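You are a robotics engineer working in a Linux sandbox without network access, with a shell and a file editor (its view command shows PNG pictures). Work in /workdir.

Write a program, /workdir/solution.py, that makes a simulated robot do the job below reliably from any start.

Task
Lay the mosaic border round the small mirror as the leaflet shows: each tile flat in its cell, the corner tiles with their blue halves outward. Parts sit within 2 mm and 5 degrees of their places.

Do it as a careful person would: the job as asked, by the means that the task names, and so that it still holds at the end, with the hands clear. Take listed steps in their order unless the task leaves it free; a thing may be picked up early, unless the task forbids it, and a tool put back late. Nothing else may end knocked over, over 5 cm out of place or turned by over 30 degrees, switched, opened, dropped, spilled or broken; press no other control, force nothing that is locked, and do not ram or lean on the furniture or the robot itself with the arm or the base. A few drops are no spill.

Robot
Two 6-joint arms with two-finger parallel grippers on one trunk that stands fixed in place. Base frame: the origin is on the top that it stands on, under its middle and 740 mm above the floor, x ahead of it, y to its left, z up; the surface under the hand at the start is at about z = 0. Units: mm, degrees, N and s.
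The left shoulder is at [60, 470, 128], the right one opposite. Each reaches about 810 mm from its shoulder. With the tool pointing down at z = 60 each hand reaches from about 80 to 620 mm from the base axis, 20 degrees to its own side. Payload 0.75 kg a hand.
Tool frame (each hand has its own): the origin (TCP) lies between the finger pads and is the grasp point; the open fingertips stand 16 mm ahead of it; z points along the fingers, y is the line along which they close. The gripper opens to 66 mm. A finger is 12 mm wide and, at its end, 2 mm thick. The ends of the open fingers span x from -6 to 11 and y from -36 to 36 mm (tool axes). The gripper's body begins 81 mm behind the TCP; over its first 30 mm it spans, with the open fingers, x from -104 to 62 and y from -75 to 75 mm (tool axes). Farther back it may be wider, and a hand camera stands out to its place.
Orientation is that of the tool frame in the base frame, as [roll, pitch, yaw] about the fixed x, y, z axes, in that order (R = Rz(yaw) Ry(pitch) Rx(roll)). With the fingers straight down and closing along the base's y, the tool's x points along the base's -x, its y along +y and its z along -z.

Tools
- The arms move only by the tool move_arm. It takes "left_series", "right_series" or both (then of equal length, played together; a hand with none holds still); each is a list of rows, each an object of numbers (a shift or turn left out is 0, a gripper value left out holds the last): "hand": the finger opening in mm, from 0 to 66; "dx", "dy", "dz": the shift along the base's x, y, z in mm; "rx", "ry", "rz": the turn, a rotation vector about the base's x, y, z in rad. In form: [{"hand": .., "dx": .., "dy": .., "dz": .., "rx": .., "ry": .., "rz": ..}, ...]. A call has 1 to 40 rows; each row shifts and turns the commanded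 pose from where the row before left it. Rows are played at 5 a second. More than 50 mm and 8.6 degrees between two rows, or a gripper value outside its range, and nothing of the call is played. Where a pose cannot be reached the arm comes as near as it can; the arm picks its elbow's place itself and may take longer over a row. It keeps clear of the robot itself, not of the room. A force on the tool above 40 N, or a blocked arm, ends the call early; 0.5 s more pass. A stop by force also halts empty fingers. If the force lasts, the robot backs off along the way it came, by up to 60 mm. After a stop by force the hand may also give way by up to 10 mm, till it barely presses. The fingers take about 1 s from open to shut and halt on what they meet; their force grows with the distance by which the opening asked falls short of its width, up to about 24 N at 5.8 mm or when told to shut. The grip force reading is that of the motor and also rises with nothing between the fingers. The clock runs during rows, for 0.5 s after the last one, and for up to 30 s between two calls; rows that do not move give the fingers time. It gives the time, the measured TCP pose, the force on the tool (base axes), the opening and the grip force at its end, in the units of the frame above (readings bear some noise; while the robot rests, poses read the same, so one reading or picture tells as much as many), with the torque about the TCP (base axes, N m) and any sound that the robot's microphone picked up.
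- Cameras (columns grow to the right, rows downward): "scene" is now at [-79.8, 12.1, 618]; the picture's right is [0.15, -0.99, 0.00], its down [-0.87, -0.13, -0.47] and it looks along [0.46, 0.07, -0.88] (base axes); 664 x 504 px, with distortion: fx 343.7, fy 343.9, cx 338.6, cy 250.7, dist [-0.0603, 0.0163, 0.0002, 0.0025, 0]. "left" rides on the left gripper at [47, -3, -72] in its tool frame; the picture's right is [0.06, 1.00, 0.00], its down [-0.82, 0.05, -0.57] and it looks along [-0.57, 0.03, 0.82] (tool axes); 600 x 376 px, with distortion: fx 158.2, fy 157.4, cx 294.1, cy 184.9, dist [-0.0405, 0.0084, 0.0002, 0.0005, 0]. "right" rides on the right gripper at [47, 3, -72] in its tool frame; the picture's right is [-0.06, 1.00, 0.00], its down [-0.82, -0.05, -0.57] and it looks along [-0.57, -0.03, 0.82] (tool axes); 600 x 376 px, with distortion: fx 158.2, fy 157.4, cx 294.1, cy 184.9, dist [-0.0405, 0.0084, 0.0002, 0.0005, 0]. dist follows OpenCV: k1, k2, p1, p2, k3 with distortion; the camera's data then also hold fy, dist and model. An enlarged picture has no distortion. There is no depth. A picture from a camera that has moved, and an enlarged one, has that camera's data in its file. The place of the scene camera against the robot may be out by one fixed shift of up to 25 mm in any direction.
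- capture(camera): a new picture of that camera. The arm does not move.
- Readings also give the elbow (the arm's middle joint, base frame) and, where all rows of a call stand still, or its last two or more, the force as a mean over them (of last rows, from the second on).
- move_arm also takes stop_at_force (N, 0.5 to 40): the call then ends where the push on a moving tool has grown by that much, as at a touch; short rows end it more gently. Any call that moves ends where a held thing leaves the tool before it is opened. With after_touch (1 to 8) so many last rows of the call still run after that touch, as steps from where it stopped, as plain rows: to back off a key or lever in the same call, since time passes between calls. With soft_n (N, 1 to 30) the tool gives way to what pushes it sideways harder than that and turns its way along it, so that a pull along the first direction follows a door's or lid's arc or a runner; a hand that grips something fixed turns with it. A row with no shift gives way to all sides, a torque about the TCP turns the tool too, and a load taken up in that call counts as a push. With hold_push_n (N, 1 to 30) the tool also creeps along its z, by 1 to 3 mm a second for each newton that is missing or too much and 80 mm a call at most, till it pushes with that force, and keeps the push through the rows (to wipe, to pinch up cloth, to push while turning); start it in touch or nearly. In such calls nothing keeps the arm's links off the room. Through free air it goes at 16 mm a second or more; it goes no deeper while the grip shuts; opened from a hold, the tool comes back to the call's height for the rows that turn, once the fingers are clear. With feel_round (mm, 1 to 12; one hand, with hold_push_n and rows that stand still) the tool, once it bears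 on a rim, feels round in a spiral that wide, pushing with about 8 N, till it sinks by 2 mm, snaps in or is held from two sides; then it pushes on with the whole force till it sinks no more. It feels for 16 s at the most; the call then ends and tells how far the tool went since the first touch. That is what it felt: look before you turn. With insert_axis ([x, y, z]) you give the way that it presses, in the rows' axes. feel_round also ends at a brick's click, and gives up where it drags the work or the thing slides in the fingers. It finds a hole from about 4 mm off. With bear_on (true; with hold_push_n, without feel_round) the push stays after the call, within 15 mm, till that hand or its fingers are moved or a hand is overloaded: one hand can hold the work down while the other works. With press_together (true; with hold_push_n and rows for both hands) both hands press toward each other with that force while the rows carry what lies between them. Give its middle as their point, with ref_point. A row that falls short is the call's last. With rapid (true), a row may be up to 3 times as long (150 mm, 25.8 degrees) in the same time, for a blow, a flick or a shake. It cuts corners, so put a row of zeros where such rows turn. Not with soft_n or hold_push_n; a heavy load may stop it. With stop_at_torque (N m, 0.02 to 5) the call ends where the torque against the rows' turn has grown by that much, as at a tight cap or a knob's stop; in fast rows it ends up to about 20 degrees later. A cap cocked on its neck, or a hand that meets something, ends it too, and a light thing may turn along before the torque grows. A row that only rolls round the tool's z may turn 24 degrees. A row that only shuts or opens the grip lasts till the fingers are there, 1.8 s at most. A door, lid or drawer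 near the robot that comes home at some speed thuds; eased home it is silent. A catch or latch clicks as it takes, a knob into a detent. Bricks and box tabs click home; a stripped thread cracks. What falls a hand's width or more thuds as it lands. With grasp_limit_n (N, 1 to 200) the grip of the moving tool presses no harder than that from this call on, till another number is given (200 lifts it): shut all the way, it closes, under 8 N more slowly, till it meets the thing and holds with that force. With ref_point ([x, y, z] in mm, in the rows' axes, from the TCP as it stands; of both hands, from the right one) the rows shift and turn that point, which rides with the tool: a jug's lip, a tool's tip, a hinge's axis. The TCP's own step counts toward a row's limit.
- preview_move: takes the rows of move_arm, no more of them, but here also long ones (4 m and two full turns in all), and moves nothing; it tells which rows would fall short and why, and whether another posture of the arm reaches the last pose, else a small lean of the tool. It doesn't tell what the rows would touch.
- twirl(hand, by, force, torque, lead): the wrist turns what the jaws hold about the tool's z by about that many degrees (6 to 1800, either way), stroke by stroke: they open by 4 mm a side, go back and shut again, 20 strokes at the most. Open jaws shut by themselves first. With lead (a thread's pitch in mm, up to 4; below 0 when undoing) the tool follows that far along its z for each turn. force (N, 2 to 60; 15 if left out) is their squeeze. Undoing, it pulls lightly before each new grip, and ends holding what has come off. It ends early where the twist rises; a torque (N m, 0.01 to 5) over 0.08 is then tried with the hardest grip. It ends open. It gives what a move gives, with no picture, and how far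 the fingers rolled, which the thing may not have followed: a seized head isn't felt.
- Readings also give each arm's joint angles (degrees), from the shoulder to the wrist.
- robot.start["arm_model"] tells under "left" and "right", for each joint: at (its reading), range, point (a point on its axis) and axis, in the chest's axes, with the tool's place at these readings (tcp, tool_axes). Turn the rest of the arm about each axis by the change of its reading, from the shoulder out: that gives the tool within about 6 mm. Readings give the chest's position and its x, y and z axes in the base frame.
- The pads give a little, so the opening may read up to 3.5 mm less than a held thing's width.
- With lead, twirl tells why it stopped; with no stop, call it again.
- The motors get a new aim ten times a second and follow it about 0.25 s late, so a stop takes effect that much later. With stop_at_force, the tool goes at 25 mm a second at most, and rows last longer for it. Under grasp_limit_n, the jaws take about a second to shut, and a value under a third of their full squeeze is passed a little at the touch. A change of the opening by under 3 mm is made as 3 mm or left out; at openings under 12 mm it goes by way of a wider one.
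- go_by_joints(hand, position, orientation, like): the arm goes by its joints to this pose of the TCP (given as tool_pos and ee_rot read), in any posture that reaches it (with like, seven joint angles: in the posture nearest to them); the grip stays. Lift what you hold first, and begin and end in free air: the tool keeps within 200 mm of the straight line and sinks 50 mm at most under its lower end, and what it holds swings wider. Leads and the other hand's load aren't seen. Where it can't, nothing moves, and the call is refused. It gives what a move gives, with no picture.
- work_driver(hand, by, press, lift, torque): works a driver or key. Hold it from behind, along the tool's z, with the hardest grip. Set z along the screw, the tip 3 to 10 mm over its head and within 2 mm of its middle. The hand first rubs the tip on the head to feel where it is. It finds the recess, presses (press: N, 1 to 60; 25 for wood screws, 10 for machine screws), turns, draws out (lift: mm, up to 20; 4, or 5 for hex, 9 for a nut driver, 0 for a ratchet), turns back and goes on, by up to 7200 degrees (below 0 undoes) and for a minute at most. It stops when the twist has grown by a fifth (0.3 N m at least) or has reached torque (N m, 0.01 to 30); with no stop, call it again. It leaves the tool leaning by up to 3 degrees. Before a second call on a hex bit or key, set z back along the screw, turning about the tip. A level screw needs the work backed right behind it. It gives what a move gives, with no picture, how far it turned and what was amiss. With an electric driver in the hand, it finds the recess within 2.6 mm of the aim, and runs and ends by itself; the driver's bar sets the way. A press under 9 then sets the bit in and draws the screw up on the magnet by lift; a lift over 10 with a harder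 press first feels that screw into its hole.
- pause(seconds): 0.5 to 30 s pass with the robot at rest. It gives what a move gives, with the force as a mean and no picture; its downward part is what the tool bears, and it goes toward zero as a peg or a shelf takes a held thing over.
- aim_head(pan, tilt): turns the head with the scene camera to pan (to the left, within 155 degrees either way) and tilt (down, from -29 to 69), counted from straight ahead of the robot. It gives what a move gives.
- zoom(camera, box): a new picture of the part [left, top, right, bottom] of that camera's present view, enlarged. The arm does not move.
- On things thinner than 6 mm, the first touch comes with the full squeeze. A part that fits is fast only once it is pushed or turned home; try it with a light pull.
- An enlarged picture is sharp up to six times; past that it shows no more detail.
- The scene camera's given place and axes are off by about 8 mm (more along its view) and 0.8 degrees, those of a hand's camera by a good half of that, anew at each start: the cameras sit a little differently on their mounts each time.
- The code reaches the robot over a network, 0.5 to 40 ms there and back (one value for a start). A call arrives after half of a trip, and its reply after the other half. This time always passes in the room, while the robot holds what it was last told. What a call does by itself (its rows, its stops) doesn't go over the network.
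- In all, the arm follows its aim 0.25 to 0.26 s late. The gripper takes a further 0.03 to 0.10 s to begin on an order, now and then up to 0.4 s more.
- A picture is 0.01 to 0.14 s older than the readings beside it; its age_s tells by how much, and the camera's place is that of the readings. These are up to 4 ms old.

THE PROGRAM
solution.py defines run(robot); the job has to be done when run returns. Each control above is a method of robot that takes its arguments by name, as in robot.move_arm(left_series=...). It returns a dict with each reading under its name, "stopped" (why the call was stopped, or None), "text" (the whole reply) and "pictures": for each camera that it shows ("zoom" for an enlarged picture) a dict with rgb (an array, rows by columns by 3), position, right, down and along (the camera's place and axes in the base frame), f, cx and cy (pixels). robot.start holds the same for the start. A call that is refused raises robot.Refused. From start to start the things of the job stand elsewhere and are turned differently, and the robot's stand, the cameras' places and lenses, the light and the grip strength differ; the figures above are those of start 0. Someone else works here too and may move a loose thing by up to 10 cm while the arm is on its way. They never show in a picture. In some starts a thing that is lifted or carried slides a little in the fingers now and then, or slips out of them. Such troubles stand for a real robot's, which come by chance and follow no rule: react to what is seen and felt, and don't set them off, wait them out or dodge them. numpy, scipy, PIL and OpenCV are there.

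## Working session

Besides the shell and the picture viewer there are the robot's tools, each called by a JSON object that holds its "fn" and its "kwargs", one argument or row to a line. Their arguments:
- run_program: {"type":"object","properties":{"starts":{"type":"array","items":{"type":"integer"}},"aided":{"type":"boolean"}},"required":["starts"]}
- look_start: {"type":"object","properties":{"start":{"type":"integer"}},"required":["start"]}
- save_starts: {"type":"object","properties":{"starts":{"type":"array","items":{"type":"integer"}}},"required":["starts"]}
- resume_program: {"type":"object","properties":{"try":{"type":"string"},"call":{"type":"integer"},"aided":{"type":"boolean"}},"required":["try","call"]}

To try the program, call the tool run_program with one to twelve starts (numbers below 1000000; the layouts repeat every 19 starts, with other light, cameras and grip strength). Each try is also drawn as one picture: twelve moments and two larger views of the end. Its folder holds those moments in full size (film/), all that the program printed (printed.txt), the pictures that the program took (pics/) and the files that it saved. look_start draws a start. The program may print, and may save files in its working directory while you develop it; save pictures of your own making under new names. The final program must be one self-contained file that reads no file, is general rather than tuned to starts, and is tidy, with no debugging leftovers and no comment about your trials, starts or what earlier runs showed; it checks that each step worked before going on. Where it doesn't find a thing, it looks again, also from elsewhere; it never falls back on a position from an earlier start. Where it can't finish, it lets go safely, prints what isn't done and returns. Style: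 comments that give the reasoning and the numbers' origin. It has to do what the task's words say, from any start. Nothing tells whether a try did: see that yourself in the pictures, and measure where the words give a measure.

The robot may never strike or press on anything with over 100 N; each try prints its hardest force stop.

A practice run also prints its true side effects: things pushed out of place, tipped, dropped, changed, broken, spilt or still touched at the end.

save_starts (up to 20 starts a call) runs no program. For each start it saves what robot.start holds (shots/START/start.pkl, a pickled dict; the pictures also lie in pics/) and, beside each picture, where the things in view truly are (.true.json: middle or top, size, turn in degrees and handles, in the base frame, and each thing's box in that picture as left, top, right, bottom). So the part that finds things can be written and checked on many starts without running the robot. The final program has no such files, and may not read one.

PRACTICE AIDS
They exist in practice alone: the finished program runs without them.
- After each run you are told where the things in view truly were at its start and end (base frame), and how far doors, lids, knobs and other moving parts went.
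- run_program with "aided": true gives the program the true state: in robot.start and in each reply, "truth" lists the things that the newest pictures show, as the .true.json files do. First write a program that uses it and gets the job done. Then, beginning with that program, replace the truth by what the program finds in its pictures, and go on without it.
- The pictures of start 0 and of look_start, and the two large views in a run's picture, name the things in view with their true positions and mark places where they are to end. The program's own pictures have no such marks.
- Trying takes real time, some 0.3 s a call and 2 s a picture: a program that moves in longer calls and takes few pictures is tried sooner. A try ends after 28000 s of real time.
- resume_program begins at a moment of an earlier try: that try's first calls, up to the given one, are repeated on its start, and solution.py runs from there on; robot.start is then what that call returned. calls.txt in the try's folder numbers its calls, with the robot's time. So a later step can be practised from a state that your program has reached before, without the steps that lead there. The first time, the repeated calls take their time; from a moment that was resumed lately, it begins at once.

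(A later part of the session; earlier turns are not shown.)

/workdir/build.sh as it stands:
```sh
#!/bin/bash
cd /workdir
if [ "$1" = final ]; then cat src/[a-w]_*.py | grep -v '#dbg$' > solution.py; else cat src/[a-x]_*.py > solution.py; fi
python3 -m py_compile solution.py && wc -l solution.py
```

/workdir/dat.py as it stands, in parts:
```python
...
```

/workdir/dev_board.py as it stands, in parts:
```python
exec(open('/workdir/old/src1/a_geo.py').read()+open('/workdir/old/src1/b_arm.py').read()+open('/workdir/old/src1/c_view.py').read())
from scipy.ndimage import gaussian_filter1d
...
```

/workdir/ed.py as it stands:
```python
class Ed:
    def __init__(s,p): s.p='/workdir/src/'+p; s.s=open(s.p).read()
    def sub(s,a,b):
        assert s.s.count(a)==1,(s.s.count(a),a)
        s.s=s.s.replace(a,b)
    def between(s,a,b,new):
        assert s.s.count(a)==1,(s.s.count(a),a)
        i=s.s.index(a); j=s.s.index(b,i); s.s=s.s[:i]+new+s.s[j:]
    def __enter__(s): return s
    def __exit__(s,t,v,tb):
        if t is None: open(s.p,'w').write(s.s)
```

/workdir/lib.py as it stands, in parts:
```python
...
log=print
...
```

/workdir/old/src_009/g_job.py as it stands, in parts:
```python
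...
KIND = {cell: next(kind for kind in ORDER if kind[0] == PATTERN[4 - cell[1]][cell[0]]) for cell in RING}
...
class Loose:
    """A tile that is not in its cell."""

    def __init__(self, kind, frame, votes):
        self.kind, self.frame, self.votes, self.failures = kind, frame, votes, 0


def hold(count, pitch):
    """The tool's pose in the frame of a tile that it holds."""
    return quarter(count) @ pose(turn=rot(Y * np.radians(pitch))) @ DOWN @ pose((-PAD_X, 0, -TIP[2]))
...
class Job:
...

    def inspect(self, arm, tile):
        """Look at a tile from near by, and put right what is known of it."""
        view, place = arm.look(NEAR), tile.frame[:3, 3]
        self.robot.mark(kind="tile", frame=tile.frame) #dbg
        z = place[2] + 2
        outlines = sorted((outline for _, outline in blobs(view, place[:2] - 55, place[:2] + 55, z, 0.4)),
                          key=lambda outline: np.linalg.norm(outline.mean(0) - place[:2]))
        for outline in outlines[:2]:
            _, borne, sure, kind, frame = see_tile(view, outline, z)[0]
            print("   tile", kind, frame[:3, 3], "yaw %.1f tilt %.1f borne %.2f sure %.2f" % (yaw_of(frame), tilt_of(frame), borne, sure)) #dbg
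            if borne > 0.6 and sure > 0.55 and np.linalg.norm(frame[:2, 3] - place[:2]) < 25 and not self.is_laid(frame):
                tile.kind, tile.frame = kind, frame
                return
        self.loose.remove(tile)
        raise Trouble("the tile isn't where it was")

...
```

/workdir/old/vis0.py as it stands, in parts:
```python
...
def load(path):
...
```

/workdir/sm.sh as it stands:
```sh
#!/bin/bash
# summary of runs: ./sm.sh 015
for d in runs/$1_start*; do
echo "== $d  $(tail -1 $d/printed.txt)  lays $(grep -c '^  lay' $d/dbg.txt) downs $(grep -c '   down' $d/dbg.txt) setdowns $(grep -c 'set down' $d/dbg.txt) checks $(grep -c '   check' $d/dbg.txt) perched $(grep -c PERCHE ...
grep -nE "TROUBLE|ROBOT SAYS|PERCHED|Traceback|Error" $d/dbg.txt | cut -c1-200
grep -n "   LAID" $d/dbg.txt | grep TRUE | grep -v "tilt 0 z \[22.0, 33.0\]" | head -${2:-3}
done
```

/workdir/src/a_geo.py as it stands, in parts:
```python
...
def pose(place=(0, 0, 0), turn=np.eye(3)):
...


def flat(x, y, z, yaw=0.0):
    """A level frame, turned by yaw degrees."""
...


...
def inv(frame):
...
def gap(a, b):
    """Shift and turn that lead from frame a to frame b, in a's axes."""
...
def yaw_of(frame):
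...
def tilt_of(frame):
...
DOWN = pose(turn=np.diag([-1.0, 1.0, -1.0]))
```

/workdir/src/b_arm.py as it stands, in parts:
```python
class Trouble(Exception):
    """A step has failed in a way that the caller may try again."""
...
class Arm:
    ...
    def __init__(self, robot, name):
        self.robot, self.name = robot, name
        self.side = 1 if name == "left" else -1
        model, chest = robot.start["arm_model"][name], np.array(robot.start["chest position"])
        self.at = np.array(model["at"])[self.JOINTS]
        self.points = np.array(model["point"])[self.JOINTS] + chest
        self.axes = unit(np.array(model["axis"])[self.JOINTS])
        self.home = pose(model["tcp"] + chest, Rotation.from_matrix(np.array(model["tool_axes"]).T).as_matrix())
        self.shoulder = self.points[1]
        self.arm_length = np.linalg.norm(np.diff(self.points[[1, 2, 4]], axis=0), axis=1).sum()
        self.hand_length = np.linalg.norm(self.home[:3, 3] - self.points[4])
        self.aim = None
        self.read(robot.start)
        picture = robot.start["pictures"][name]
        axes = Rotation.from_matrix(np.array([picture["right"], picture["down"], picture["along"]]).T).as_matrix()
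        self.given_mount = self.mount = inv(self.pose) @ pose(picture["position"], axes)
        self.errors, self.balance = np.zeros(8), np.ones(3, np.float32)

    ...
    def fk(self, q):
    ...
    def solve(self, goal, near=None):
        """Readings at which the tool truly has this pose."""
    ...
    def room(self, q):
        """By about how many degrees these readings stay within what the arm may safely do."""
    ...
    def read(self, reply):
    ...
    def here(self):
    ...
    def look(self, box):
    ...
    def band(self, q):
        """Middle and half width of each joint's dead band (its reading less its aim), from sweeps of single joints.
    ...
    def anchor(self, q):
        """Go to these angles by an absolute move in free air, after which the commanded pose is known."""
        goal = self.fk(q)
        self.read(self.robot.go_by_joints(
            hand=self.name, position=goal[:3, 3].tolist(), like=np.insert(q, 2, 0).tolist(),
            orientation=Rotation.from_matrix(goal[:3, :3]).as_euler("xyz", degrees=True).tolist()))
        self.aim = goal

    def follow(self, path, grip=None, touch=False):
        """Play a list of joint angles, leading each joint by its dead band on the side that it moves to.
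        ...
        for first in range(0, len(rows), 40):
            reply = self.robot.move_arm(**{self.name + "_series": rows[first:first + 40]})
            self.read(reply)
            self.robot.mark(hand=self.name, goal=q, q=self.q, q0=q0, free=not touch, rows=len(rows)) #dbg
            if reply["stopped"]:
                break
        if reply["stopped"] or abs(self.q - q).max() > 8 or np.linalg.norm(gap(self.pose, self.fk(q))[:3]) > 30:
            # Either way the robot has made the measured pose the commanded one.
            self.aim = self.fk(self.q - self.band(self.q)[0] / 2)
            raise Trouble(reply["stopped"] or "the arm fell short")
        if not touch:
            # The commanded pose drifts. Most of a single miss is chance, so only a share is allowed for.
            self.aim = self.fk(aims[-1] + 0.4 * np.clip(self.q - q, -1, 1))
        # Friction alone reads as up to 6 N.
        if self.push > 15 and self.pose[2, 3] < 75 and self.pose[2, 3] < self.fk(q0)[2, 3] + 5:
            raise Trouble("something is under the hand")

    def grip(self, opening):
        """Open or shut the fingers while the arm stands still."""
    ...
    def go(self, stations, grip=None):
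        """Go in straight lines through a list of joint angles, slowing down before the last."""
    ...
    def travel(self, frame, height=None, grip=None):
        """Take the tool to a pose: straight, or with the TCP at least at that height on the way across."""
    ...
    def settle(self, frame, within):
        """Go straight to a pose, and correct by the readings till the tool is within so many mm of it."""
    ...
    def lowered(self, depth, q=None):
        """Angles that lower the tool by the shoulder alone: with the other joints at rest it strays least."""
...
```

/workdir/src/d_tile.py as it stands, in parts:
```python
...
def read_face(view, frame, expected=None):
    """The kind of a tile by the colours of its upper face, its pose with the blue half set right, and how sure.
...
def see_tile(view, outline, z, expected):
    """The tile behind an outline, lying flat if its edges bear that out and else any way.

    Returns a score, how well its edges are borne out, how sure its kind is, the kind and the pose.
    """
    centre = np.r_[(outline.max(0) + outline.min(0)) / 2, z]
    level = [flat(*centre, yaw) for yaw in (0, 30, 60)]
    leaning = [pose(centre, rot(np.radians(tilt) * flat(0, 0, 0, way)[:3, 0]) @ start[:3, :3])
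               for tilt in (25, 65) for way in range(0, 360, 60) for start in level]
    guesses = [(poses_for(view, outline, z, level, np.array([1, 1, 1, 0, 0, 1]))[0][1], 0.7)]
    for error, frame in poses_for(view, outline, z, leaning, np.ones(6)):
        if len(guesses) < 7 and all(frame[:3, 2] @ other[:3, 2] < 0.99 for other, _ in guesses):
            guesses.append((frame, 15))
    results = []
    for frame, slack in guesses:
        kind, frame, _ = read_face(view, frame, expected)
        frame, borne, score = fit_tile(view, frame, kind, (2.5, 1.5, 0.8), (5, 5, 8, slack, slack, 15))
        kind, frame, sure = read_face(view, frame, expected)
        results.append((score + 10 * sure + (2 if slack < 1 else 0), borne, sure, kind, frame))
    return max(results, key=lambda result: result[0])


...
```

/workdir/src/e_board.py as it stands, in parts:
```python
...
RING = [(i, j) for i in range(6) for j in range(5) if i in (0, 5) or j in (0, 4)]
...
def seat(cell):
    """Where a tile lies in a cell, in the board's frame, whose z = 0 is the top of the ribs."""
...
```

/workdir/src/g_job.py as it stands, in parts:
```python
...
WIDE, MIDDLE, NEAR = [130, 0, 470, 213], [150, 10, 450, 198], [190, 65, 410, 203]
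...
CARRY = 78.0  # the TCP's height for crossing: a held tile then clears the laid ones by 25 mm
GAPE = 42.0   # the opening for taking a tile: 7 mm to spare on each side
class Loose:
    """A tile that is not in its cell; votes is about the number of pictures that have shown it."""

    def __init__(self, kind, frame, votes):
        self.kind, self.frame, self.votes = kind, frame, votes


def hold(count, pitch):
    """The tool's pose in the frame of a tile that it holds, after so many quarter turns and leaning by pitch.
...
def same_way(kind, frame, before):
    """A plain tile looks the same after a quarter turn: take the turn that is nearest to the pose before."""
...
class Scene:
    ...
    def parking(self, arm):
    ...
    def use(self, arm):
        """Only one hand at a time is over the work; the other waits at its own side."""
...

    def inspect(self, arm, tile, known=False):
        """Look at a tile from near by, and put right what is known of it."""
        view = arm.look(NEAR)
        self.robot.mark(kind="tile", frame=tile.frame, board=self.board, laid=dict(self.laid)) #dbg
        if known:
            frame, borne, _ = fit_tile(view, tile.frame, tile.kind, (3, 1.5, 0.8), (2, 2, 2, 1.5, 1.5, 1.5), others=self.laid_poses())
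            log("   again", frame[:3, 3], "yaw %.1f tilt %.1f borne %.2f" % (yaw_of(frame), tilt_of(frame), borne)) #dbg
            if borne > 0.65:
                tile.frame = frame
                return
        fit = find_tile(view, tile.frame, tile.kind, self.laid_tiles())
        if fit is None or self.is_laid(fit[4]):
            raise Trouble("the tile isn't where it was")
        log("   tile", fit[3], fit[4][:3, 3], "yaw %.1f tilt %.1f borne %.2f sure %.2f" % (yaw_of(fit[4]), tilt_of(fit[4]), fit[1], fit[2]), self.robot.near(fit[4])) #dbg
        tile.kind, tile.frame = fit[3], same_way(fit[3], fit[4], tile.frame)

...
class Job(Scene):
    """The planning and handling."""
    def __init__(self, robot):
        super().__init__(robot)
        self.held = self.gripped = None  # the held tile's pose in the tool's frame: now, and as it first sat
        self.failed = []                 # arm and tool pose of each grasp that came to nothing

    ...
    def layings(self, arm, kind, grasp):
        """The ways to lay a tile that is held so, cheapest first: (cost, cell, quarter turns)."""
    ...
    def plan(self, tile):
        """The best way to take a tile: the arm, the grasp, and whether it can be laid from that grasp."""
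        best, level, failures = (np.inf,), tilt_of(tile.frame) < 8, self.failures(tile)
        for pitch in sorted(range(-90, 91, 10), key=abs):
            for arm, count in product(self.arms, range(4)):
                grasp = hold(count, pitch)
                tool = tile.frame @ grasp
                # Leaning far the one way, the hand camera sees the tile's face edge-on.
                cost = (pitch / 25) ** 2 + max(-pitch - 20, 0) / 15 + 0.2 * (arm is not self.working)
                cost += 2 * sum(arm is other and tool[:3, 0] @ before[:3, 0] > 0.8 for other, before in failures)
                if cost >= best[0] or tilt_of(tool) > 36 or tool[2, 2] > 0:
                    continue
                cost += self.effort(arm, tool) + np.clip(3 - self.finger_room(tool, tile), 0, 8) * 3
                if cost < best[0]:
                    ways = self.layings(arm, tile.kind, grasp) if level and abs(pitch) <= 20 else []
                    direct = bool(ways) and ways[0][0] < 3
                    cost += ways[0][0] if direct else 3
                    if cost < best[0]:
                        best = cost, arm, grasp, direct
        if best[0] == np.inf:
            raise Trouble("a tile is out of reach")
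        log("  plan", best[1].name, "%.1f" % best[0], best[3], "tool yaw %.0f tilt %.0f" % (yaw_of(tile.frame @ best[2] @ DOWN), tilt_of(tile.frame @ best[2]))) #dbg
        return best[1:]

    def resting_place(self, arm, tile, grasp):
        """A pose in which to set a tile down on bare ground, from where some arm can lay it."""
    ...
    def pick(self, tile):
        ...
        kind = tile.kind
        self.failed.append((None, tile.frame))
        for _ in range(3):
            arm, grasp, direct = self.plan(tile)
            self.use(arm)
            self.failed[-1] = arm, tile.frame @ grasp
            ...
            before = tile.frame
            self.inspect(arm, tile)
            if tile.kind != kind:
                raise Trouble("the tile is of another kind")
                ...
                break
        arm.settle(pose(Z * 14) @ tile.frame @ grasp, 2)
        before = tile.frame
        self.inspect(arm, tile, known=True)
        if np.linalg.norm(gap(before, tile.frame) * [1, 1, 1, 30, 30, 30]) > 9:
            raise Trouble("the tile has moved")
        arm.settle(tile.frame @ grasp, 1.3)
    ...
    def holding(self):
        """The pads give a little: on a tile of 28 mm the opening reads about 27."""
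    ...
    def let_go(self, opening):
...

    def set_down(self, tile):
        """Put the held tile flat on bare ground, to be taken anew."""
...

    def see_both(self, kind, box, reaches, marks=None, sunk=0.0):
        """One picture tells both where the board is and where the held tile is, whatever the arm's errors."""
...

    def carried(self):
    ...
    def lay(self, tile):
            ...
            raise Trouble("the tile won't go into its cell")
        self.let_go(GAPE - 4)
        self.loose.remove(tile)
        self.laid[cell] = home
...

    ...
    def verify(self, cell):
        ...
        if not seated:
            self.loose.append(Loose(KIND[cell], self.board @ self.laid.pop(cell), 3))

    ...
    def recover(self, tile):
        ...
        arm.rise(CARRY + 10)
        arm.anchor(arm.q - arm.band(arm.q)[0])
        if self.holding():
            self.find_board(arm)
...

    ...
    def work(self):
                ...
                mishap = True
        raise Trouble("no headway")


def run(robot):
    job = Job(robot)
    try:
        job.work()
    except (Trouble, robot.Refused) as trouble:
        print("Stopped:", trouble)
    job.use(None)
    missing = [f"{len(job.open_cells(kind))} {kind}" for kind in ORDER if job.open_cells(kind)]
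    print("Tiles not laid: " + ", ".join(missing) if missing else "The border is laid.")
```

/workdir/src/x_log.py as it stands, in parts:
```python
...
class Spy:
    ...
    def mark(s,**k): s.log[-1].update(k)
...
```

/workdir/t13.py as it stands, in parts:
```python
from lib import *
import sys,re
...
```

```bash
cd /workdir && python3 - <<'E'
from ed import Ed
with Ed('b_arm.py') as e:
    e.sub('''        self.aim = None
''','''        self.aim, self.lost = None, True
''')
    e.sub('''        self.aim = goal
''','''        self.aim, self.lost = goal, False
''')
    e.sub('''            self.aim = self.fk(self.q - self.band(self.q)[0] / 2)
''','''            self.aim, self.lost = self.fk(self.q - self.band(self.q)[0] / 2), True
''')
with Ed('d_tile.py') as e:
    e.sub('''        results.append((score + 10 * sure + (2 if slack < 1 else 0), borne, sure, kind, frame))''',
'''        # The mat's edge, the board and other tiles are 10 mm high or more: a tile that leans on one leans far.
        odd = 0 if slack < 1 else 2 if tilt_of(frame) > 14 else 7
        results.append((score + 10 * sure - odd, borne, sure, kind, frame))''')
with Ed('g_job.py') as e:
    e.sub('''    """A tile that is not in its cell; votes is about the number of pictures that have shown it."""

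    def __init__(self, kind, frame, votes):
        self.kind, self.frame, self.votes = kind, frame, votes
''','''    """A tile that is not in its cell.

    votes is about the number of pictures that have shown it; exact tells that its pose is known from near by.
    """

    def __init__(self, kind, frame, votes, exact=False):
        self.kind, self.frame, self.votes, self.exact = kind, frame, votes, exact
''')
    e.sub('def inspect(self, arm, tile, known=False):','def inspect(self, arm, tile):')
    e.sub('        if known:\n','        if tile.exact:\n')
    e.sub('''            if borne > 0.65:
                tile.frame = frame
                return
''','''            if borne > 0.65:
                tile.frame = frame
                return
        tile.exact = False
''')
    e.sub('''        tile.kind, tile.frame = fit[3], same_way(fit[3], fit[4], tile.frame)''','''        tile.kind, tile.frame, tile.exact = fit[3], same_way(fit[3], fit[4], tile.frame), True''')
    e.sub('self.inspect(arm, tile, known=True)','self.inspect(arm, tile)')
    e.sub('''                break
        arm.settle(pose(Z * 14)''','''                break
            tile.exact = False
        arm.settle(pose(Z * 14)''')
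    e.sub('''        if np.linalg.norm(gap(before, tile.frame) * [1, 1, 1, 30, 30, 30]) > 9:
''','''        if np.linalg.norm(gap(before, tile.frame) * [1, 1, 1, 30, 30, 30]) > 9 or tile.kind != kind:
''')
    e.sub('tilt_of(tile.frame) < 8, self.failures','tilt_of(tile.frame) < 12, self.failures')
    e.sub('self.board @ self.laid.pop(cell), 3))','self.board @ self.laid.pop(cell), 3, True))')
    e.between('    def set_down(self','    def see_both(','''    def put(self, frame):
        """Lower the held tile into a pose on the ground and let go of it. Returns where it was let go."""
        arm, above = self.working, pose(Z * 10) @ frame @ inv(self.held)
        arm.travel(above, CARRY)
        arm.follow([arm.lowered(share * (arm.here()[2, 3] - above[2, 3] + 10)) for share in (0.5, 0.8, 1)], touch=True)
        place = self.carried()[:2, 3]
        self.let_go(GAPE)
        return place

    def set_down(self, tile):
        """Put the held tile flat on bare ground, to be taken anew."""
        frame = self.resting_place(self.working, tile, inv(self.held))
        log("  set down at", frame[:3, 3], tilt_of(frame)) #dbg
        tile.frame, tile.exact = flat(*self.put(frame), frame[2, 3], yaw_of(frame)), False

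''')
    e.sub('''        self.let_go(GAPE - 4)
''','''        arm.grip(GAPE - 4); arm.look(NEAR); self.robot.mark(kind="released", held=self.held, tkind=tile.kind) #dbg
        self.let_go(GAPE - 4)
''')
    e.sub('''        arm.anchor(arm.q - arm.band(arm.q)[0])
''','''        if arm.lost:
            arm.travel(self.parking(arm), 130)
            arm.anchor(arm.solve(self.parking(arm)))
''')
    e.sub('''        self.failed = []  ''','''        self.source = None               # where the held tile was taken from
        self.failed = []  ''')
    e.sub('''        self.gripped = None
        arm.rise''','''        self.gripped, self.source = None, tile.frame
        arm.rise''')
    e.between('''        raise Trouble("no headway")''','    missing = [','''        raise Trouble("no headway")

    def withdraw(self):
        """Put a tile that is still held back where it came from, and take the hand clear of the work."""
        for _ in range(3):
            try:
                if self.holding():
                    self.put(self.source)
                return self.use(None)
            except (Trouble, self.robot.Refused) as trouble:
                print("While withdrawing:", trouble)


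def run(robot):
    job = Job(robot)
    try:
        job.work()
    except (Trouble, robot.Refused) as trouble:
        print("Stopped:", trouble)
    job.withdraw()
''')
E
./build.sh; cat > t31.py <<'E'
# are there check sites and layings for every cell in every layout?
from lib import *
for n in range(19):
    class R: start=pickle.load(open(f'shots/{n}/start.pkl','rb'))
    job=Job(R)
    T=[t for f in _g.glob(f'shots/{n}/pics/*.true.json') for t in (lambda j:j if isinstance(j,list) else j.get('things',[]))(json.load(open(f)))]
    if n==0: print({t['name'] for t in T});print([t for t in T if 'board' in t['name'] or 'mirror' in t['name']][:1])
    break
E
sed -i 's/from lib import \*/from lib import *\nimport glob as _g/' t31.py; python3 t31.py; head -c 1200 /tmp/all.txt
```

```text
1574 solution.py
{'blue mosaic tile', 'two-colour corner tile', 'small mirror board', 'teal mosaic tile', 'yellow mosaic tile', 'white mosaic tile'}
[{'name': 'small mirror board', 'centre': [290.0, 13.0, 17.0], 'size': [198.0, 167.0, 15.0], 'yaw': -2.0, 'tilt': 0, 'foot_top_z': [10.0, 25.0], 'box': [312, 183, 408, 280]}]
0 [340.3, 98.4, 222.7] [303.7, -182.5, 252.2] [8.6, 62.0] [-79.8  12.1 618. ] 343.7 (504, 664, 3) [(158.2, (376, 600, 3)), (158.2, (376, 600, 3))] [0.1, -0.1, 128.2] [60.0, 470.0, -48.0]
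     blue mosaic tile [216.0, 283.0, 16.0] [28.0, 28.0, 11.0] -5.0 0 [10.0, 21.0]
     blue mosaic tile [335.0, 229.0, 16.0] [28.0, 28.0, 11.0] -86.0 0 [10.0, 21.0]
     blue mosaic tile [441.0, -157.0, 16.0] [28.0, 28.0, 11.0] -62.0 0 [10.0, 21.0]
     small mirror board [290.0, 13.0, 17.0] [198.0, 167.0, 15.0] -2.0 0 [10.0, 25.0]
     teal mosaic tile [206.0, -204.0, 12.0] [28.0, 28.0, 11.0] 80.0 26 [0.0, 24.0]
     teal mosaic tile [311.0, -291.0, 16.0] [28.0, 28.0, 11.0] -50.0 0 [10.0, 21.0]
     teal mosaic tile [335.0, 163.0, 16.0] [28.0, 28.0, 11.0] -99.0 0 [10.0, 21.0]
     teal mosaic tile [422.0, 227.0, 16.0] [28.0, 28.0, 11.0] -138.0 0 [10.0, 21.0]
     two-colour corner tile [210.0, 333.0, 13.0] [28.0, 28.0, 11.0] -26.0 44 [0.0, 27.0]
     two-colour corner tile [388.0, 337.0, 14.0] [28.0, 28.0, 11.0] 45.0 29 [0.0, 29.0]
     two-colour corner tile [405.0, -213.0, 16.0] [28.0, 28.0, 11.0] -91.0 0 [10.0, 21.0]
     two-colour corner tile [447.0, -58.0, 16.0] [28.0, 28.0, 11.0] -11.0 0 [1
```

```bash
cd /workdir && python3 - <<'E'
from ed import Ed
with Ed('g_job.py') as e:
    e.sub('''            if borne > 0.65:
                tile.frame = frame
                return
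''','''            kind, turned, _ = read_face(view, frame, tile.kind)
            if borne > 0.65 and kind == tile.kind:
                tile.frame = turned
                return
''')
E
./build.sh; cat > t31.py <<'E'
# are there check sites and layings for every cell in every layout?
from lib import *
import re
B=re.findall(r'small mirror board (\[.*?\]) \[.*?\] (\S+) (\S+)',open('/tmp/all.txt').read());print(len(B))
for n,(c,yaw,tilt) in enumerate(B):
    class R: start=pickle.load(open(f'shots/{n}/start.pkl','rb'))
    job=Job(R);c=eval(c);job.board=flat(c[0],c[1],24,float(yaw));worst=[99,99];cost=0
    for cell in RING:
        home=job.board@seat(cell)
        for k,ahead in enumerate((35,-60)):
            cnt=len({yaw for arm,yaw in product(job.arms,range(0,360,45)) if arm.room(arm.solve(flat(*home[:3,3],yaw_of(home)+yaw)@pose((ahead,0,42))@DOWN))>1})
            worst[k]=min(worst[k],cnt)
        job.laid={c:seat(c) for c in RING if c!=cell and (KIND[cell]!='corner' or KIND[c]=='corner')}
        w=[w[0] for a in job.arms for k in range(4) for p in (0,10,-10) for w in job.layings(a,KIND[cell],hold(k,p))]
        cost=max(cost,min(w,default=99))
    print(n,c,yaw,tilt,worst,'%.1f'%cost)
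E
python3 t31.py
```

```text
1575 solution.py
19
0 [290.0, 13.0, 17.0] -2.0 0 [7, 7] 0.1
1 [285.0, 58.0, 17.0] -90.0 0 [7, 7] 0.1
2 [335.0, 8.0, 17.0] -90.0 0 [6, 6] 0.1
3 [335.0, 58.0, 17.0] -90.0 0 [5, 6] 0.1
4 [335.0, 8.0, 17.0] -90.0 0 [6, 6] 0.1
5 [335.0, 8.0, 17.0] -90.0 0 [6, 6] 0.1
6 [292.0, -7.0, 17.0] 176.0 0 [7, 7] 0.1
7 [335.0, 8.0, 17.0] -90.0 0 [6, 6] 0.1
8 [261.0, -5.0, 17.0] -179.0 0 [7, 7] 0.2
9 [301.0, 4.0, 17.0] 2.0 0 [7, 7] 0.1
10 [216.0, -14.0, 17.0] -172.0 0 [5, 5] 0.5
11 [335.0, 58.0, 17.0] -90.0 0 [5, 6] 0.1
12 [275.0, 62.0, 17.0] -180.0 0 [7, 7] 0.2
13 [285.0, 58.0, 17.0] -90.0 0 [7, 7] 0.1
14 [255.0, 27.0, 17.0] -179.0 0 [6, 7] 0.2
15 [292.0, 19.0, 17.0] -20.0 0 [7, 7] 0.3
16 [335.0, 8.0, 17.0] -90.0 0 [6, 6] 0.1
17 [335.0, 8.0, 17.0] -90.0 0 [6, 6] 0.1
18 [197.0, 24.0, 16.0] -170.0 4 [4, 4] 1.2
```

{"fn": "run_program", "kwargs": {
  "starts": [18,10,12,2,4,6],
  "aided": true
}}

```text
start 18: the program ran to its end; ended at 1116 s after 1029 calls; force stops 0; side effects: none; picture: runs/017_start18/film.png
truly, at the start (base frame, mm): small mirror board middle [197.0, 24.0, 16.0], turned -170.0 degrees; two-colour corner tile middle [248.0, 262.0, 16.0], turned 173.0 degrees; two-colour corner tile middle [382.0, -215.0, 16.0], turned -110.0 degrees; two-colour corner tile middle [427.0, -99.0, 16.0], turned 118.0 degrees; two-colour corner tile middle [361.0, 340.0, 12.0], turned 2.0 degrees; teal mosaic tile middle [414.0, 210.0, 16.0], turned 106.0 degrees; yellow mosaic tile middle [208.0, 318.0, 12.0], turned 95.0 degrees; blue mosaic tile middle [405.0, -147.0, 16.0], turned 172.0 degrees; teal mosaic tile middle [439.0, -242.0, 16.0], turned -1.0 degrees; yellow mosaic tile middle [378.0, 83.0, 16.0], turned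 -151.0 degrees; blue mosaic tile middle [241.0, 204.0, 16.0], turned 57.0 degrees; white mosaic tile middle [432.0, 49.0, 16.0], turned -115.0 degrees; teal mosaic tile middle [291.0, -220.0, 16.0], turned 136.0 degrees; yellow mosaic tile middle [283.0, -123.0, 16.0], turned 149.0 degrees; blue mosaic tile middle [428.0, -27.0, 16.0], turned 97.0 degrees; teal mosaic tile middle [335.0, 163.0, 16.0], turned -99.0 degrees
truly, at the end (base frame, mm): small mirror board middle [197.0, 24.0, 16.0], turned -170.0 degrees; two-colour corner tile middle [260.0, 99.0, 31.0], turned -170.0 degrees; two-colour corner tile middle [130.0, -50.0, 21.0], turned 11.0 degrees; two-colour corner tile middle [282.0, -23.0, 33.0], turned 100.0 degrees; two-colour corner tile middle [108.0, 72.0, 19.0], turned -80.0 degrees; teal mosaic tile middle [230.0, 93.0, 29.0], turned -80.0 degrees; yellow mosaic tile middle [191.0, -39.0, 26.0], turned -80.0 degrees; blue mosaic tile middle [272.0, 37.0, 32.0], turned -170.0 degrees; teal mosaic tile middle [161.0, -46.0, 23.0], turned -170.0 degrees; yellow mosaic tile middle [126.0, -20.0, 21.0], turned 100.0 degrees; blue mosaic tile middle [221.0, -35.0, 28.0], turned 10.0 degrees; white mosaic tile middle [432.0, 49.0, 16.0], turned -115.0 degrees; teal mosaic tile middle [139.0, 77.0, 22.0], turned 10.0 degrees; yellow mosaic tile middle [200.0, 88.0, 26.0], turned 100.0 degrees; blue mosaic tile middle [169.0, 82.0, 24.0], turned -80.0 degrees; teal mosaic tile middle [252.0, -29.0, 30.0], turned -170.0 degrees
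Stopped: no headway
Tiles not laid: 1 blue, 2 white

start 10: the program ran to its end; ended at 1016 s after 919 calls; force stops 0; side effects: none; picture: runs/017_start10/film.png
truly, at the start (base frame, mm): small mirror board middle [216.0, -14.0, 17.0], turned -172.0 degrees; two-colour corner tile middle [454.0, 339.0, 13.0], turned 153.0 degrees; two-colour corner tile middle [405.0, -213.0, 16.0], turned -91.0 degrees; two-colour corner tile middle [332.0, -181.0, 16.0], turned 5.0 degrees; two-colour corner tile middle [256.0, 330.0, 16.0], turned 121.0 degrees; teal mosaic tile middle [333.0, 214.0, 16.0], turned -79.0 degrees; yellow mosaic tile middle [333.0, 324.0, 16.0], turned 49.0 degrees; blue mosaic tile middle [386.0, -137.0, 16.0], turned 145.0 degrees; teal mosaic tile middle [434.0, -312.0, 16.0], turned 89.0 degrees; yellow mosaic tile middle [305.0, 140.0, 16.0], turned -33.0 degrees; blue mosaic tile middle [252.0, 185.0, 16.0], turned -84.0 degrees; white mosaic tile middle [405.0, 163.0, 16.0], turned 7.0 degrees; teal mosaic tile middle [314.0, -266.0, 16.0], turned -47.0 degrees; yellow mosaic tile middle [384.0, 23.0, 16.0], turned -148.0 degrees; blue mosaic tile middle [423.0, 87.0, 16.0], turned -39.0 degrees; teal mosaic tile middle [203.0, 139.0, 11.0], turned -79.0 degrees
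truly, at the end (base frame, mm): small mirror board middle [216.0, -14.0, 17.0], turned -172.0 degrees; two-colour corner tile middle [131.0, 36.0, 27.0], turned -81.0 degrees; two-colour corner tile middle [301.0, -63.0, 28.0], turned 98.0 degrees; two-colour corner tile middle [149.0, -86.0, 27.0], turned 9.0 degrees; two-colour corner tile middle [283.0, 58.0, 28.0], turned -172.0 degrees; teal mosaic tile middle [253.0, 54.0, 28.0], turned -82.0 degrees; yellow mosaic tile middle [143.0, -55.0, 27.0], turned 98.0 degrees; blue mosaic tile middle [240.0, -73.0, 28.0], turned 8.0 degrees; teal mosaic tile middle [270.0, -68.0, 28.0], turned 8.0 degrees; yellow mosaic tile middle [222.0, 50.0, 28.0], turned -81.0 degrees; blue mosaic tile middle [192.0, 46.0, 28.0], turned -81.0 degrees; white mosaic tile middle [134.0, 6.0, 27.0], turned 98.0 degrees; teal mosaic tile middle [162.0, 40.0, 27.0], turned -172.0 degrees; yellow mosaic tile middle [210.0, -77.0, 28.0], turned -172.0 degrees; blue mosaic tile middle [293.0, -2.0, 28.0], turned 8.0 degrees; yellow mosaic tile middle [287.0, 29.0, 28.0], turned 98.0 degrees
The border is laid.

start 12: the program ran to its end; ended at 864 s after 789 calls; force stops 0; side effects: none; picture: runs/017_start12/film.png
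truly, at the start (base frame, mm): small mirror board middle [275.0, 62.0, 17.0], turned -180.0 degrees; two-colour corner tile middle [385.0, 367.0, 16.0], turned 77.0 degrees; two-colour corner tile middle [365.0, -50.0, 16.0], turned 88.0 degrees; two-colour corner tile middle [285.0, -163.0, 16.0], turned -81.0 degrees; two-colour corner tile middle [211.0, 368.0, 16.0], turned -175.0 degrees; teal mosaic tile middle [355.0, 279.0, 16.0], turned 88.0 degrees; yellow mosaic tile middle [307.0, 341.0, 16.0], turned -103.0 degrees; blue mosaic tile middle [351.0, -138.0, 16.0], turned -147.0 degrees; yellow mosaic tile middle [174.0, 185.0, 16.0], turned 3.0 degrees; blue mosaic tile middle [236.0, 266.0, 16.0], turned 42.0 degrees; white mosaic tile middle [398.0, 226.0, 16.0], turned 3.0 degrees; teal mosaic tile middle [357.0, -238.0, 16.0], turned -85.0 degrees; blue mosaic tile middle [285.0, 279.0, 16.0], turned -86.0 degrees; teal mosaic tile middle [296.0, 181.0, 16.0], turned 45.0 degrees; yellow mosaic tile middle [191.0, -112.0, 16.0], turned 139.0 degrees; blue mosaic tile middle [408.0, -223.0, 14.0], turned -72.0 degrees
truly, at the end (base frame, mm): small mirror board middle [275.0, 62.0, 17.0], turned -180.0 degrees; two-colour corner tile middle [352.0, 124.0, 28.0], turned -180.0 degrees; two-colour corner tile middle [353.0, 1.0, 28.0], turned 90.0 degrees; two-colour corner tile middle [198.0, -1.0, 28.0], turned 0.0 degrees; two-colour corner tile middle [197.0, 124.0, 28.0], turned -90.0 degrees; teal mosaic tile middle [229.0, 123.0, 28.0], turned 180.0 degrees; yellow mosaic tile middle [197.0, 31.0, 28.0], turned -180.0 degrees; blue mosaic tile middle [198.0, 62.0, 28.0], turned -180.0 degrees; teal mosaic tile middle [229.0, -1.0, 28.0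], turned 90.0 degrees; yellow mosaic tile middle [352.0, 94.0, 28.0], turned 91.0 degrees; blue mosaic tile middle [290.0, 0.0, 28.0], turned 90.0 degrees; white mosaic tile middle [352.0, 32.0, 28.0], turned 1.0 degrees; teal mosaic tile middle [322.0, 0.0, 28.0], turned -89.0 degrees; blue mosaic tile middle [260.0, 124.0, 28.0], turned 90.0 degrees; teal mosaic tile middle [321.0, 124.0, 28.0], turned 0.0 degrees; yellow mosaic tile middle [260.0, 0.0, 28.0], turned -89.0 degrees
The border is laid.

start 2: the program ran to its end; ended at 1039 s after 943 calls; force stops 0; side effects: none; picture: runs/017_start2/film.png
truly, at the start (base frame, mm): small mirror board middle [335.0, 8.0, 17.0], turned -90.0 degrees; two-colour corner tile middle [451.0, 294.0, 16.0], turned 147.0 degrees; two-colour corner tile middle [386.0, -211.0, 16.0], turned -172.0 degrees; two-colour corner tile middle [425.0, -163.0, 16.0], turned 174.0 degrees; two-colour corner tile middle [211.0, 236.0, 14.0], turned 22.0 degrees; teal mosaic tile middle [405.0, 229.0, 16.0], turned 88.0 degrees; yellow mosaic tile middle [382.0, 295.0, 16.0], turned -117.0 degrees; blue mosaic tile middle [449.0, -115.0, 16.0], turned 174.0 degrees; teal mosaic tile middle [325.0, -223.0, 16.0], turned -94.0 degrees; yellow mosaic tile middle [185.0, 167.0, 6.0], turned 86.0 degrees; blue mosaic tile middle [209.0, 331.0, 13.0], turned -114.0 degrees; white mosaic tile middle [405.0, 163.0, 16.0], turned 7.0 degrees; teal mosaic tile middle [273.0, -189.0, 16.0], turned 31.0 degrees; yellow mosaic tile middle [337.0, -135.0, 16.0], turned 179.0 degrees; blue mosaic tile middle [312.0, 187.0, 16.0], turned -76.0 degrees; teal mosaic tile middle [243.0, 162.0, 16.0], turned -67.0 degrees
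truly, at the end (base frame, mm): small mirror board middle [335.0, 8.0, 17.0], turned -90.0 degrees; two-colour corner tile middle [396.0, 85.0, 28.0], turned -180.0 degrees; two-colour corner tile middle [396.0, -69.0, 28.0], turned 90.0 degrees; two-colour corner tile middle [273.0, -69.0, 28.0], turned 0.0 degrees; two-colour corner tile middle [273.0, 85.0, 28.0], turned -90.0 degrees; teal mosaic tile middle [397.0, 55.0, 28.0], turned 91.0 degrees; yellow mosaic tile middle [304.0, 86.0, 28.0], turned -1.0 degrees; blue mosaic tile middle [335.0, 86.0, 28.0], turned -91.0 degrees; teal mosaic tile middle [397.0, -39.0, 28.0], turned 179.0 degrees; yellow mosaic tile middle [397.0, -8.0, 28.0], turned 0.0 degrees; blue mosaic tile middle [397.0, 23.0, 28.0], turned 90.0 degrees; white mosaic tile middle [365.0, 86.0, 28.0], turned 90.0 degrees; teal mosaic tile middle [272.0, 54.0, 28.0], turned 90.0 degrees; yellow mosaic tile middle [366.0, -69.0, 28.0], turned -89.0 degrees; blue mosaic tile middle [273.0, -7.0, 28.0], turned 180.0 degrees; teal mosaic tile middle [273.0, -38.0, 28.0], turned 180.0 degrees
The border is laid.

start 4: the program ran to its end; ended at 1091 s after 1004 calls; force stops 0; side effects: none; picture: runs/017_start4/film.png
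truly, at the start (base frame, mm): small mirror board middle [335.0, 8.0, 17.0], turned -90.0 degrees; two-colour corner tile middle [446.0, 302.0, 16.0], turned 64.0 degrees; two-colour corner tile middle [352.0, -210.0, 16.0], turned -138.0 degrees; two-colour corner tile middle [447.0, -98.0, 16.0], turned -86.0 degrees; two-colour corner tile middle [262.0, 338.0, 13.0], turned -108.0 degrees; teal mosaic tile middle [436.0, 221.0, 16.0], turned 140.0 degrees; yellow mosaic tile middle [364.0, 308.0, 16.0], turned -152.0 degrees; blue mosaic tile middle [449.0, -215.0, 16.0], turned 96.0 degrees; teal mosaic tile middle [367.0, -294.0, 16.0], turned -99.0 degrees; yellow mosaic tile middle [216.0, 135.0, 16.0], turned -103.0 degrees; blue mosaic tile middle [264.0, 271.0, 16.0], turned 108.0 degrees; white mosaic tile middle [405.0, 163.0, 16.0], turned 7.0 degrees; teal mosaic tile middle [210.0, -207.0, 14.0], turned -40.0 degrees; yellow mosaic tile middle [360.0, -135.0, 16.0], turned 7.0 degrees; blue mosaic tile middle [335.0, 229.0, 16.0], turned -86.0 degrees; teal mosaic tile middle [346.0, 177.0, 16.0], turned -46.0 degrees
truly, at the end (base frame, mm): small mirror board middle [335.0, 8.0, 17.0], turned -90.0 degrees; two-colour corner tile middle [273.0, 85.0, 28.0], turned -90.0 degrees; two-colour corner tile middle [274.0, -70.0, 28.0], turned 0.0 degrees; two-colour corner tile middle [397.0, -69.0, 28.0], turned 90.0 degrees; two-colour corner tile middle [397.0, 85.0, 28.0], turned 180.0 degrees; teal mosaic tile middle [397.0, 54.0, 28.0], turned 0.0 degrees; yellow mosaic tile middle [305.0, 86.0, 28.0], turned -90.0 degrees; blue mosaic tile middle [334.0, -70.0, 28.0], turned 0.0 degrees; teal mosaic tile middle [397.0, -38.0, 28.0], turned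 -180.0 degrees; yellow mosaic tile middle [273.0, 23.0, 28.0], turned -90.0 degrees; blue mosaic tile middle [335.0, 86.0, 28.0], turned 90.0 degrees; white mosaic tile middle [366.0, 85.0, 28.0], turned -179.0 degrees; teal mosaic tile middle [273.0, -39.0, 28.0], turned 180.0 degrees; yellow mosaic tile middle [397.0, -8.0, 28.0], turned -180.0 degrees; blue mosaic tile middle [397.0, 23.0, 28.0], turned -89.0 degrees; teal mosaic tile middle [273.0, 54.0, 28.0], turned 0.0 degrees
The border is laid.

start 6: the program ran to its end; ended at 1176 s after 1009 calls; force stops 0; side effects: none; picture: runs/017_start6/film.png
truly, at the start (base frame, mm): small mirror board middle [292.0, -7.0, 17.0], turned 176.0 degrees; two-colour corner tile middle [343.0, 324.0, 16.0], turned -52.0 degrees; two-colour corner tile middle [451.0, -154.0, 16.0], turned -90.0 degrees; two-colour corner tile middle [335.0, -213.0, 16.0], turned -81.0 degrees; two-colour corner tile middle [263.0, 265.0, 16.0], turned -136.0 degrees; teal mosaic tile middle [405.0, 229.0, 16.0], turned 88.0 degrees; yellow mosaic tile middle [225.0, 327.0, 16.0], turned 167.0 degrees; blue mosaic tile middle [405.0, -147.0, 16.0], turned 172.0 degrees; teal mosaic tile middle [446.0, -274.0, 16.0], turned 107.0 degrees; yellow mosaic tile middle [262.0, 145.0, 16.0], turned 42.0 degrees; blue mosaic tile middle [453.0, 341.0, 12.0], turned 100.0 degrees; white mosaic tile middle [418.0, 159.0, 16.0], turned 23.0 degrees; teal mosaic tile middle [216.0, -177.0, 16.0], turned 54.0 degrees; yellow mosaic tile middle [204.0, 124.0, 12.0], turned 128.0 degrees; blue mosaic tile middle [355.0, 232.0, 16.0], turned 31.0 degrees; teal mosaic tile middle [335.0, 163.0, 16.0], turned -99.0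 degrees
truly, at the end (base frame, mm): small mirror board middle [292.0, -7.0, 17.0], turned 176.0 degrees; two-colour corner tile middle [373.0, 51.0, 28.0], turned 176.0 degrees; two-colour corner tile middle [218.0, 60.0, 28.0], turned -94.0 degrees; two-colour corner tile middle [365.0, -74.0, 28.0], turned 86.0 degrees; two-colour corner tile middle [211.0, -63.0, 28.0], turned -3.0 degrees; teal mosaic tile middle [342.0, 52.0, 28.0], turned 86.0 degrees; yellow mosaic tile middle [311.0, 54.0, 28.0], turned 176.0 degrees; blue mosaic tile middle [303.0, -70.0, 28.0], turned -94.0 degrees; teal mosaic tile middle [334.0, -72.0, 28.0], turned -4.0 degrees; yellow mosaic tile middle [213.0, -33.0, 28.0], turned -93.0 degrees; blue mosaic tile middle [280.0, 56.0, 28.0], turned -4.0 degrees; white mosaic tile middle [217.0, 29.0, 28.0], turned -93.0 degrees; teal mosaic tile middle [242.0, -65.0, 28.0], turned 177.0 degrees; yellow mosaic tile middle [372.0, 19.0, 28.0], turned 177.0 degrees; blue mosaic tile middle [214.0, -1.0, 28.0], turned -94.0 degrees; teal mosaic tile middle [250.0, 58.0, 28.0], turned 86.0 degrees
The border is laid.
```

```bash
cd /workdir; ./sm.sh 017 0; python3 t30.py 017_start{18,10,12,2,4,6}; grep -v loose runs/017_start18/dbg.txt | tail -75 | cut -c1-150 | head -60
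```

```text
== runs/017_start10  The border is laid.  lays 21 downs 25 setdowns 3 checks 23 perched 2
416:   PERCHED (0, 1) TRUE yellow d 8 tilt 5 z [15.0, 28.0]
482:   PERCHED (5, 2) TRUE blue d 9 tilt 6 z [22.0, 36.0]
555:TROUBLE the board isn't where it was call 724
638:TROUBLE the tile isn't where it was call 838
641:TROUBLE the tile isn't where it was call 841
== runs/017_start12  The border is laid.  lays 18 downs 25 setdowns 1 checks 23 perched 0
== runs/017_start18  Tiles not laid: 1 blue, 2 white  lays 16 downs 23 setdowns 19 checks 18 perched 1
358:TROUBLE the tile isn't where it was call 526
526:   PERCHED (2, 4) TRUE blue d 3 tilt 10 z [17.0, 33.0]
== runs/017_start2  The border is laid.  lays 19 downs 23 setdowns 6 checks 25 perched 1
318:   PERCHED (5, 3) TRUE yellow d 7 tilt 5 z [22.0, 36.0]
523:TROUBLE the tile has moved call 703
== runs/017_start4  The border is laid.  lays 18 downs 30 setdowns 2 checks 26 perched 0
477:TROUBLE the tile has moved call 694
== runs/017_start6  The border is laid.  lays 21 downs 25 setdowns 5 checks 28 perched 1
371:ROBOT SAYS 495 stopped in row 3 (left hand): the held thing left the tool; the commanded pose is now the measured one | 
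372:TROUBLE stopped in row 3 (left hand): the held thing left the tool; the commanded pose is now the measured one call 496
573:TROUBLE the board isn't where it was call 732
612:TROUBLE something is under the hand call 787
727:   PERCHED (5, 2) TRUE yellow d 28 tilt 0 z [22.0, 33.0]
765:TROUBLE the tile is of another kind call 951
   tile blue [ 286.59 -269.19   16.14] yaw 0.9 tilt 0.6 borne 0.94 sure 1.00 TRUE teal d 243 tilt 4 z [24.0, 37.0]
   again [ 286.63 -269.26   15.82] yaw 0.3 tilt 2.8 borne 0.86
   gripped 26.8 off [-0.79 -0.59 -0.59]
   held [ 2.65 -0.33 16.5 ] change [ 0.33  0.16 -0.91] [-0.61 -3.15 -1.3 ] borne 0.74 open 26.8
  set down at [ 288.   -267.     13.85] 0.0
blue [ 286.17 -267.14   13.85] call 897
  plan right 3.2 False tool yaw 90 tilt 0
   tile blue [ 286.06 -267.66   16.29] yaw 0.3 tilt 0.5 borne 0.93 sure 1.00 TRUE teal d 241 tilt 4 z [24.0, 37.0]
   again [ 286.12 -267.6    15.81] yaw 0.3 tilt 0.6 borne 0.92
   gripped 26.8 off [0.36 0.05 0.4 ]
   held [ 1.17 -0.42 15.33] change [ 0.42  0.48 -0.73] [-3.75 -2.68 -0.83] borne 0.73 open 26.8
  set down at [ 288.   -267.     13.85] 0.0
blue [ 284.8  -269.69   13.85] call 911
  plan right 3.2 False tool yaw 90 tilt 0
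   tile blue [ 284.52 -269.64   16.06] yaw 0.9 tilt 0.5 borne 0.94 sure 1.00 TRUE blue d 243 tilt 4 z [21.0, 35.0]
   again [ 284.03 -270.02   15.87] yaw 0.7 tilt 0.6 borne 0.91
   gripped 26.8 off [ 1.23 -0.04  1.84]
   held [ 0.43 -0.38 13.9 ] change [ 0.38  0.32 -0.74] [-2.79 -3.41 -1.61] borne 0.73 open 26.8
  set down at [ 288.   -267.     13.85] 0.0
blue [ 287.13 -268.93   13.85] call 925
  plan right 3.2 False tool yaw 90 tilt 0
   tile blue [ 285.92 -269.48   16.11] yaw 1.4 tilt 0.6 borne 0.94 sure 1.00 TRUE teal d 243 tilt 4 z [24.0, 37.0]
   again [ 286.09 -269.47   15.98] yaw 1.4 tilt 0.9 borne 0.90
   gripped 26.8 off [0.1  0.06 1.39]
   held [ 1.85 -0.41 14.69] change [ 0.41  0.08 -1.08] [-2.4  -2.36 -0.56] borne 0.75 open 26.8
  set down at [ 288.   -267.     13.85] 0.0
blue [ 288.07 -267.96   13.85] call 938
  plan right 3.2 False tool yaw 90 tilt 0
   tile blue [ 287.92 -268.45   15.92] yaw 1.3 tilt 0.6 borne 0.95 sure 1.00 TRUE teal d 242 tilt 4 z [24.0, 37.0]
   again [ 287.59 -268.45   15.98] yaw 1.2 tilt 0.4 borne 0.91
   gripped 26.8 off [-0.19  0.92 -0.26]
   held [ 1.77 -0.39 16.26] change [ 0.39  0.41 -0.99] [-3.58 -3.09 -1.31] borne 0.76 open 26.8
  set down at [ 288.   -267.     13.85] 0.0
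blue [ 286.79 -267.73   13.85] call 952
  plan right 3.2 False tool yaw 90 tilt 0
   tile blue [ 286.59 -267.96   15.86] yaw 0.8 tilt 0.5 borne 0.94 sure 1.00 TRUE teal d 241 tilt 4 z [24.0, 37.0]
   again [ 286.58 -268.29   15.79] yaw 0.8 tilt 0.8 borne 0.92
   gripped 26.8 off [-0.92  0.71  0.84]
   held [ 2.26 -0.41 15.06] change [ 0.41  0.66 -0.9 ] [-3.59 -2.75 -0.8 ] borne 0.74 open 26.8
  set down at [ 288.   -267.     13.85] 0.0
blue [ 288.79 -267.75   13.85] call 964
  plan right 3.2 False tool yaw 90 tilt 0
   tile blue [ 287.98 -267.93   16.14] yaw 0.7 tilt 0.4 borne 0.93 sure 1.00 TRUE teal d 242 tilt 4 z [24.0, 37.0]
   again [ 287.87 -267.87   15.57] yaw 0.9 tilt 1.0 borne 0.93
   gripped 26.8 off [ 0.8   0.52 -0.26]
   held [ 0.66 -0.41 15.6 ] change [ 0.41  0.52 -0.35] [-4.04 -2.72 -1.27] borne 0.73 open 26.8
  set down at [ 288.   -267.     13.85] 0.0
blue [ 286.18 -270.31   13.85] call 976
  plan right 3.2 False tool yaw 90 tilt 0
   tile blue [ 285.73 -270.73   15.97] yaw 0.9 tilt 0.6 borne 0.95 sure 1.00 TRUE teal d 244 tilt 4 z [24.0, 37.0]
   again [ 285.69 -270.79   15.87] yaw 0.7 tilt 0.8 borne 0.90
   gripped 26.8 off [-0.35  0.25  1.24]
   held [ 2.06 -0.41 14.97] change [ 0.41  0.27 -1.2 ] [-0.4  -3.31 -0.76] borne 0.75 open 26.8
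  set down at [ 288.   -267.     13.85] 0.0
blue [ 285.87 -268.58   13.85] call 989
  plan right 3.2 False tool yaw 90 tilt 0
   tile blue [ 285.59 -269.2    16.32] yaw 0.4 tilt 0.4 borne 0.93 sure 1.00 TRUE teal d 243 tilt 4 z [24.0, 37.0]
   again [ 285.29 -269.28   16.02] yaw 0.4 tilt 0.6 borne 0.91
   gripped 26.8 off [-0.1   0.09  0.56]
   held [ 1.47 -0.36 15.28] change [ 0.35  0.58 -0.83] [-3.21 -2.35 -0.89] borne 0.75 open 26.8
```

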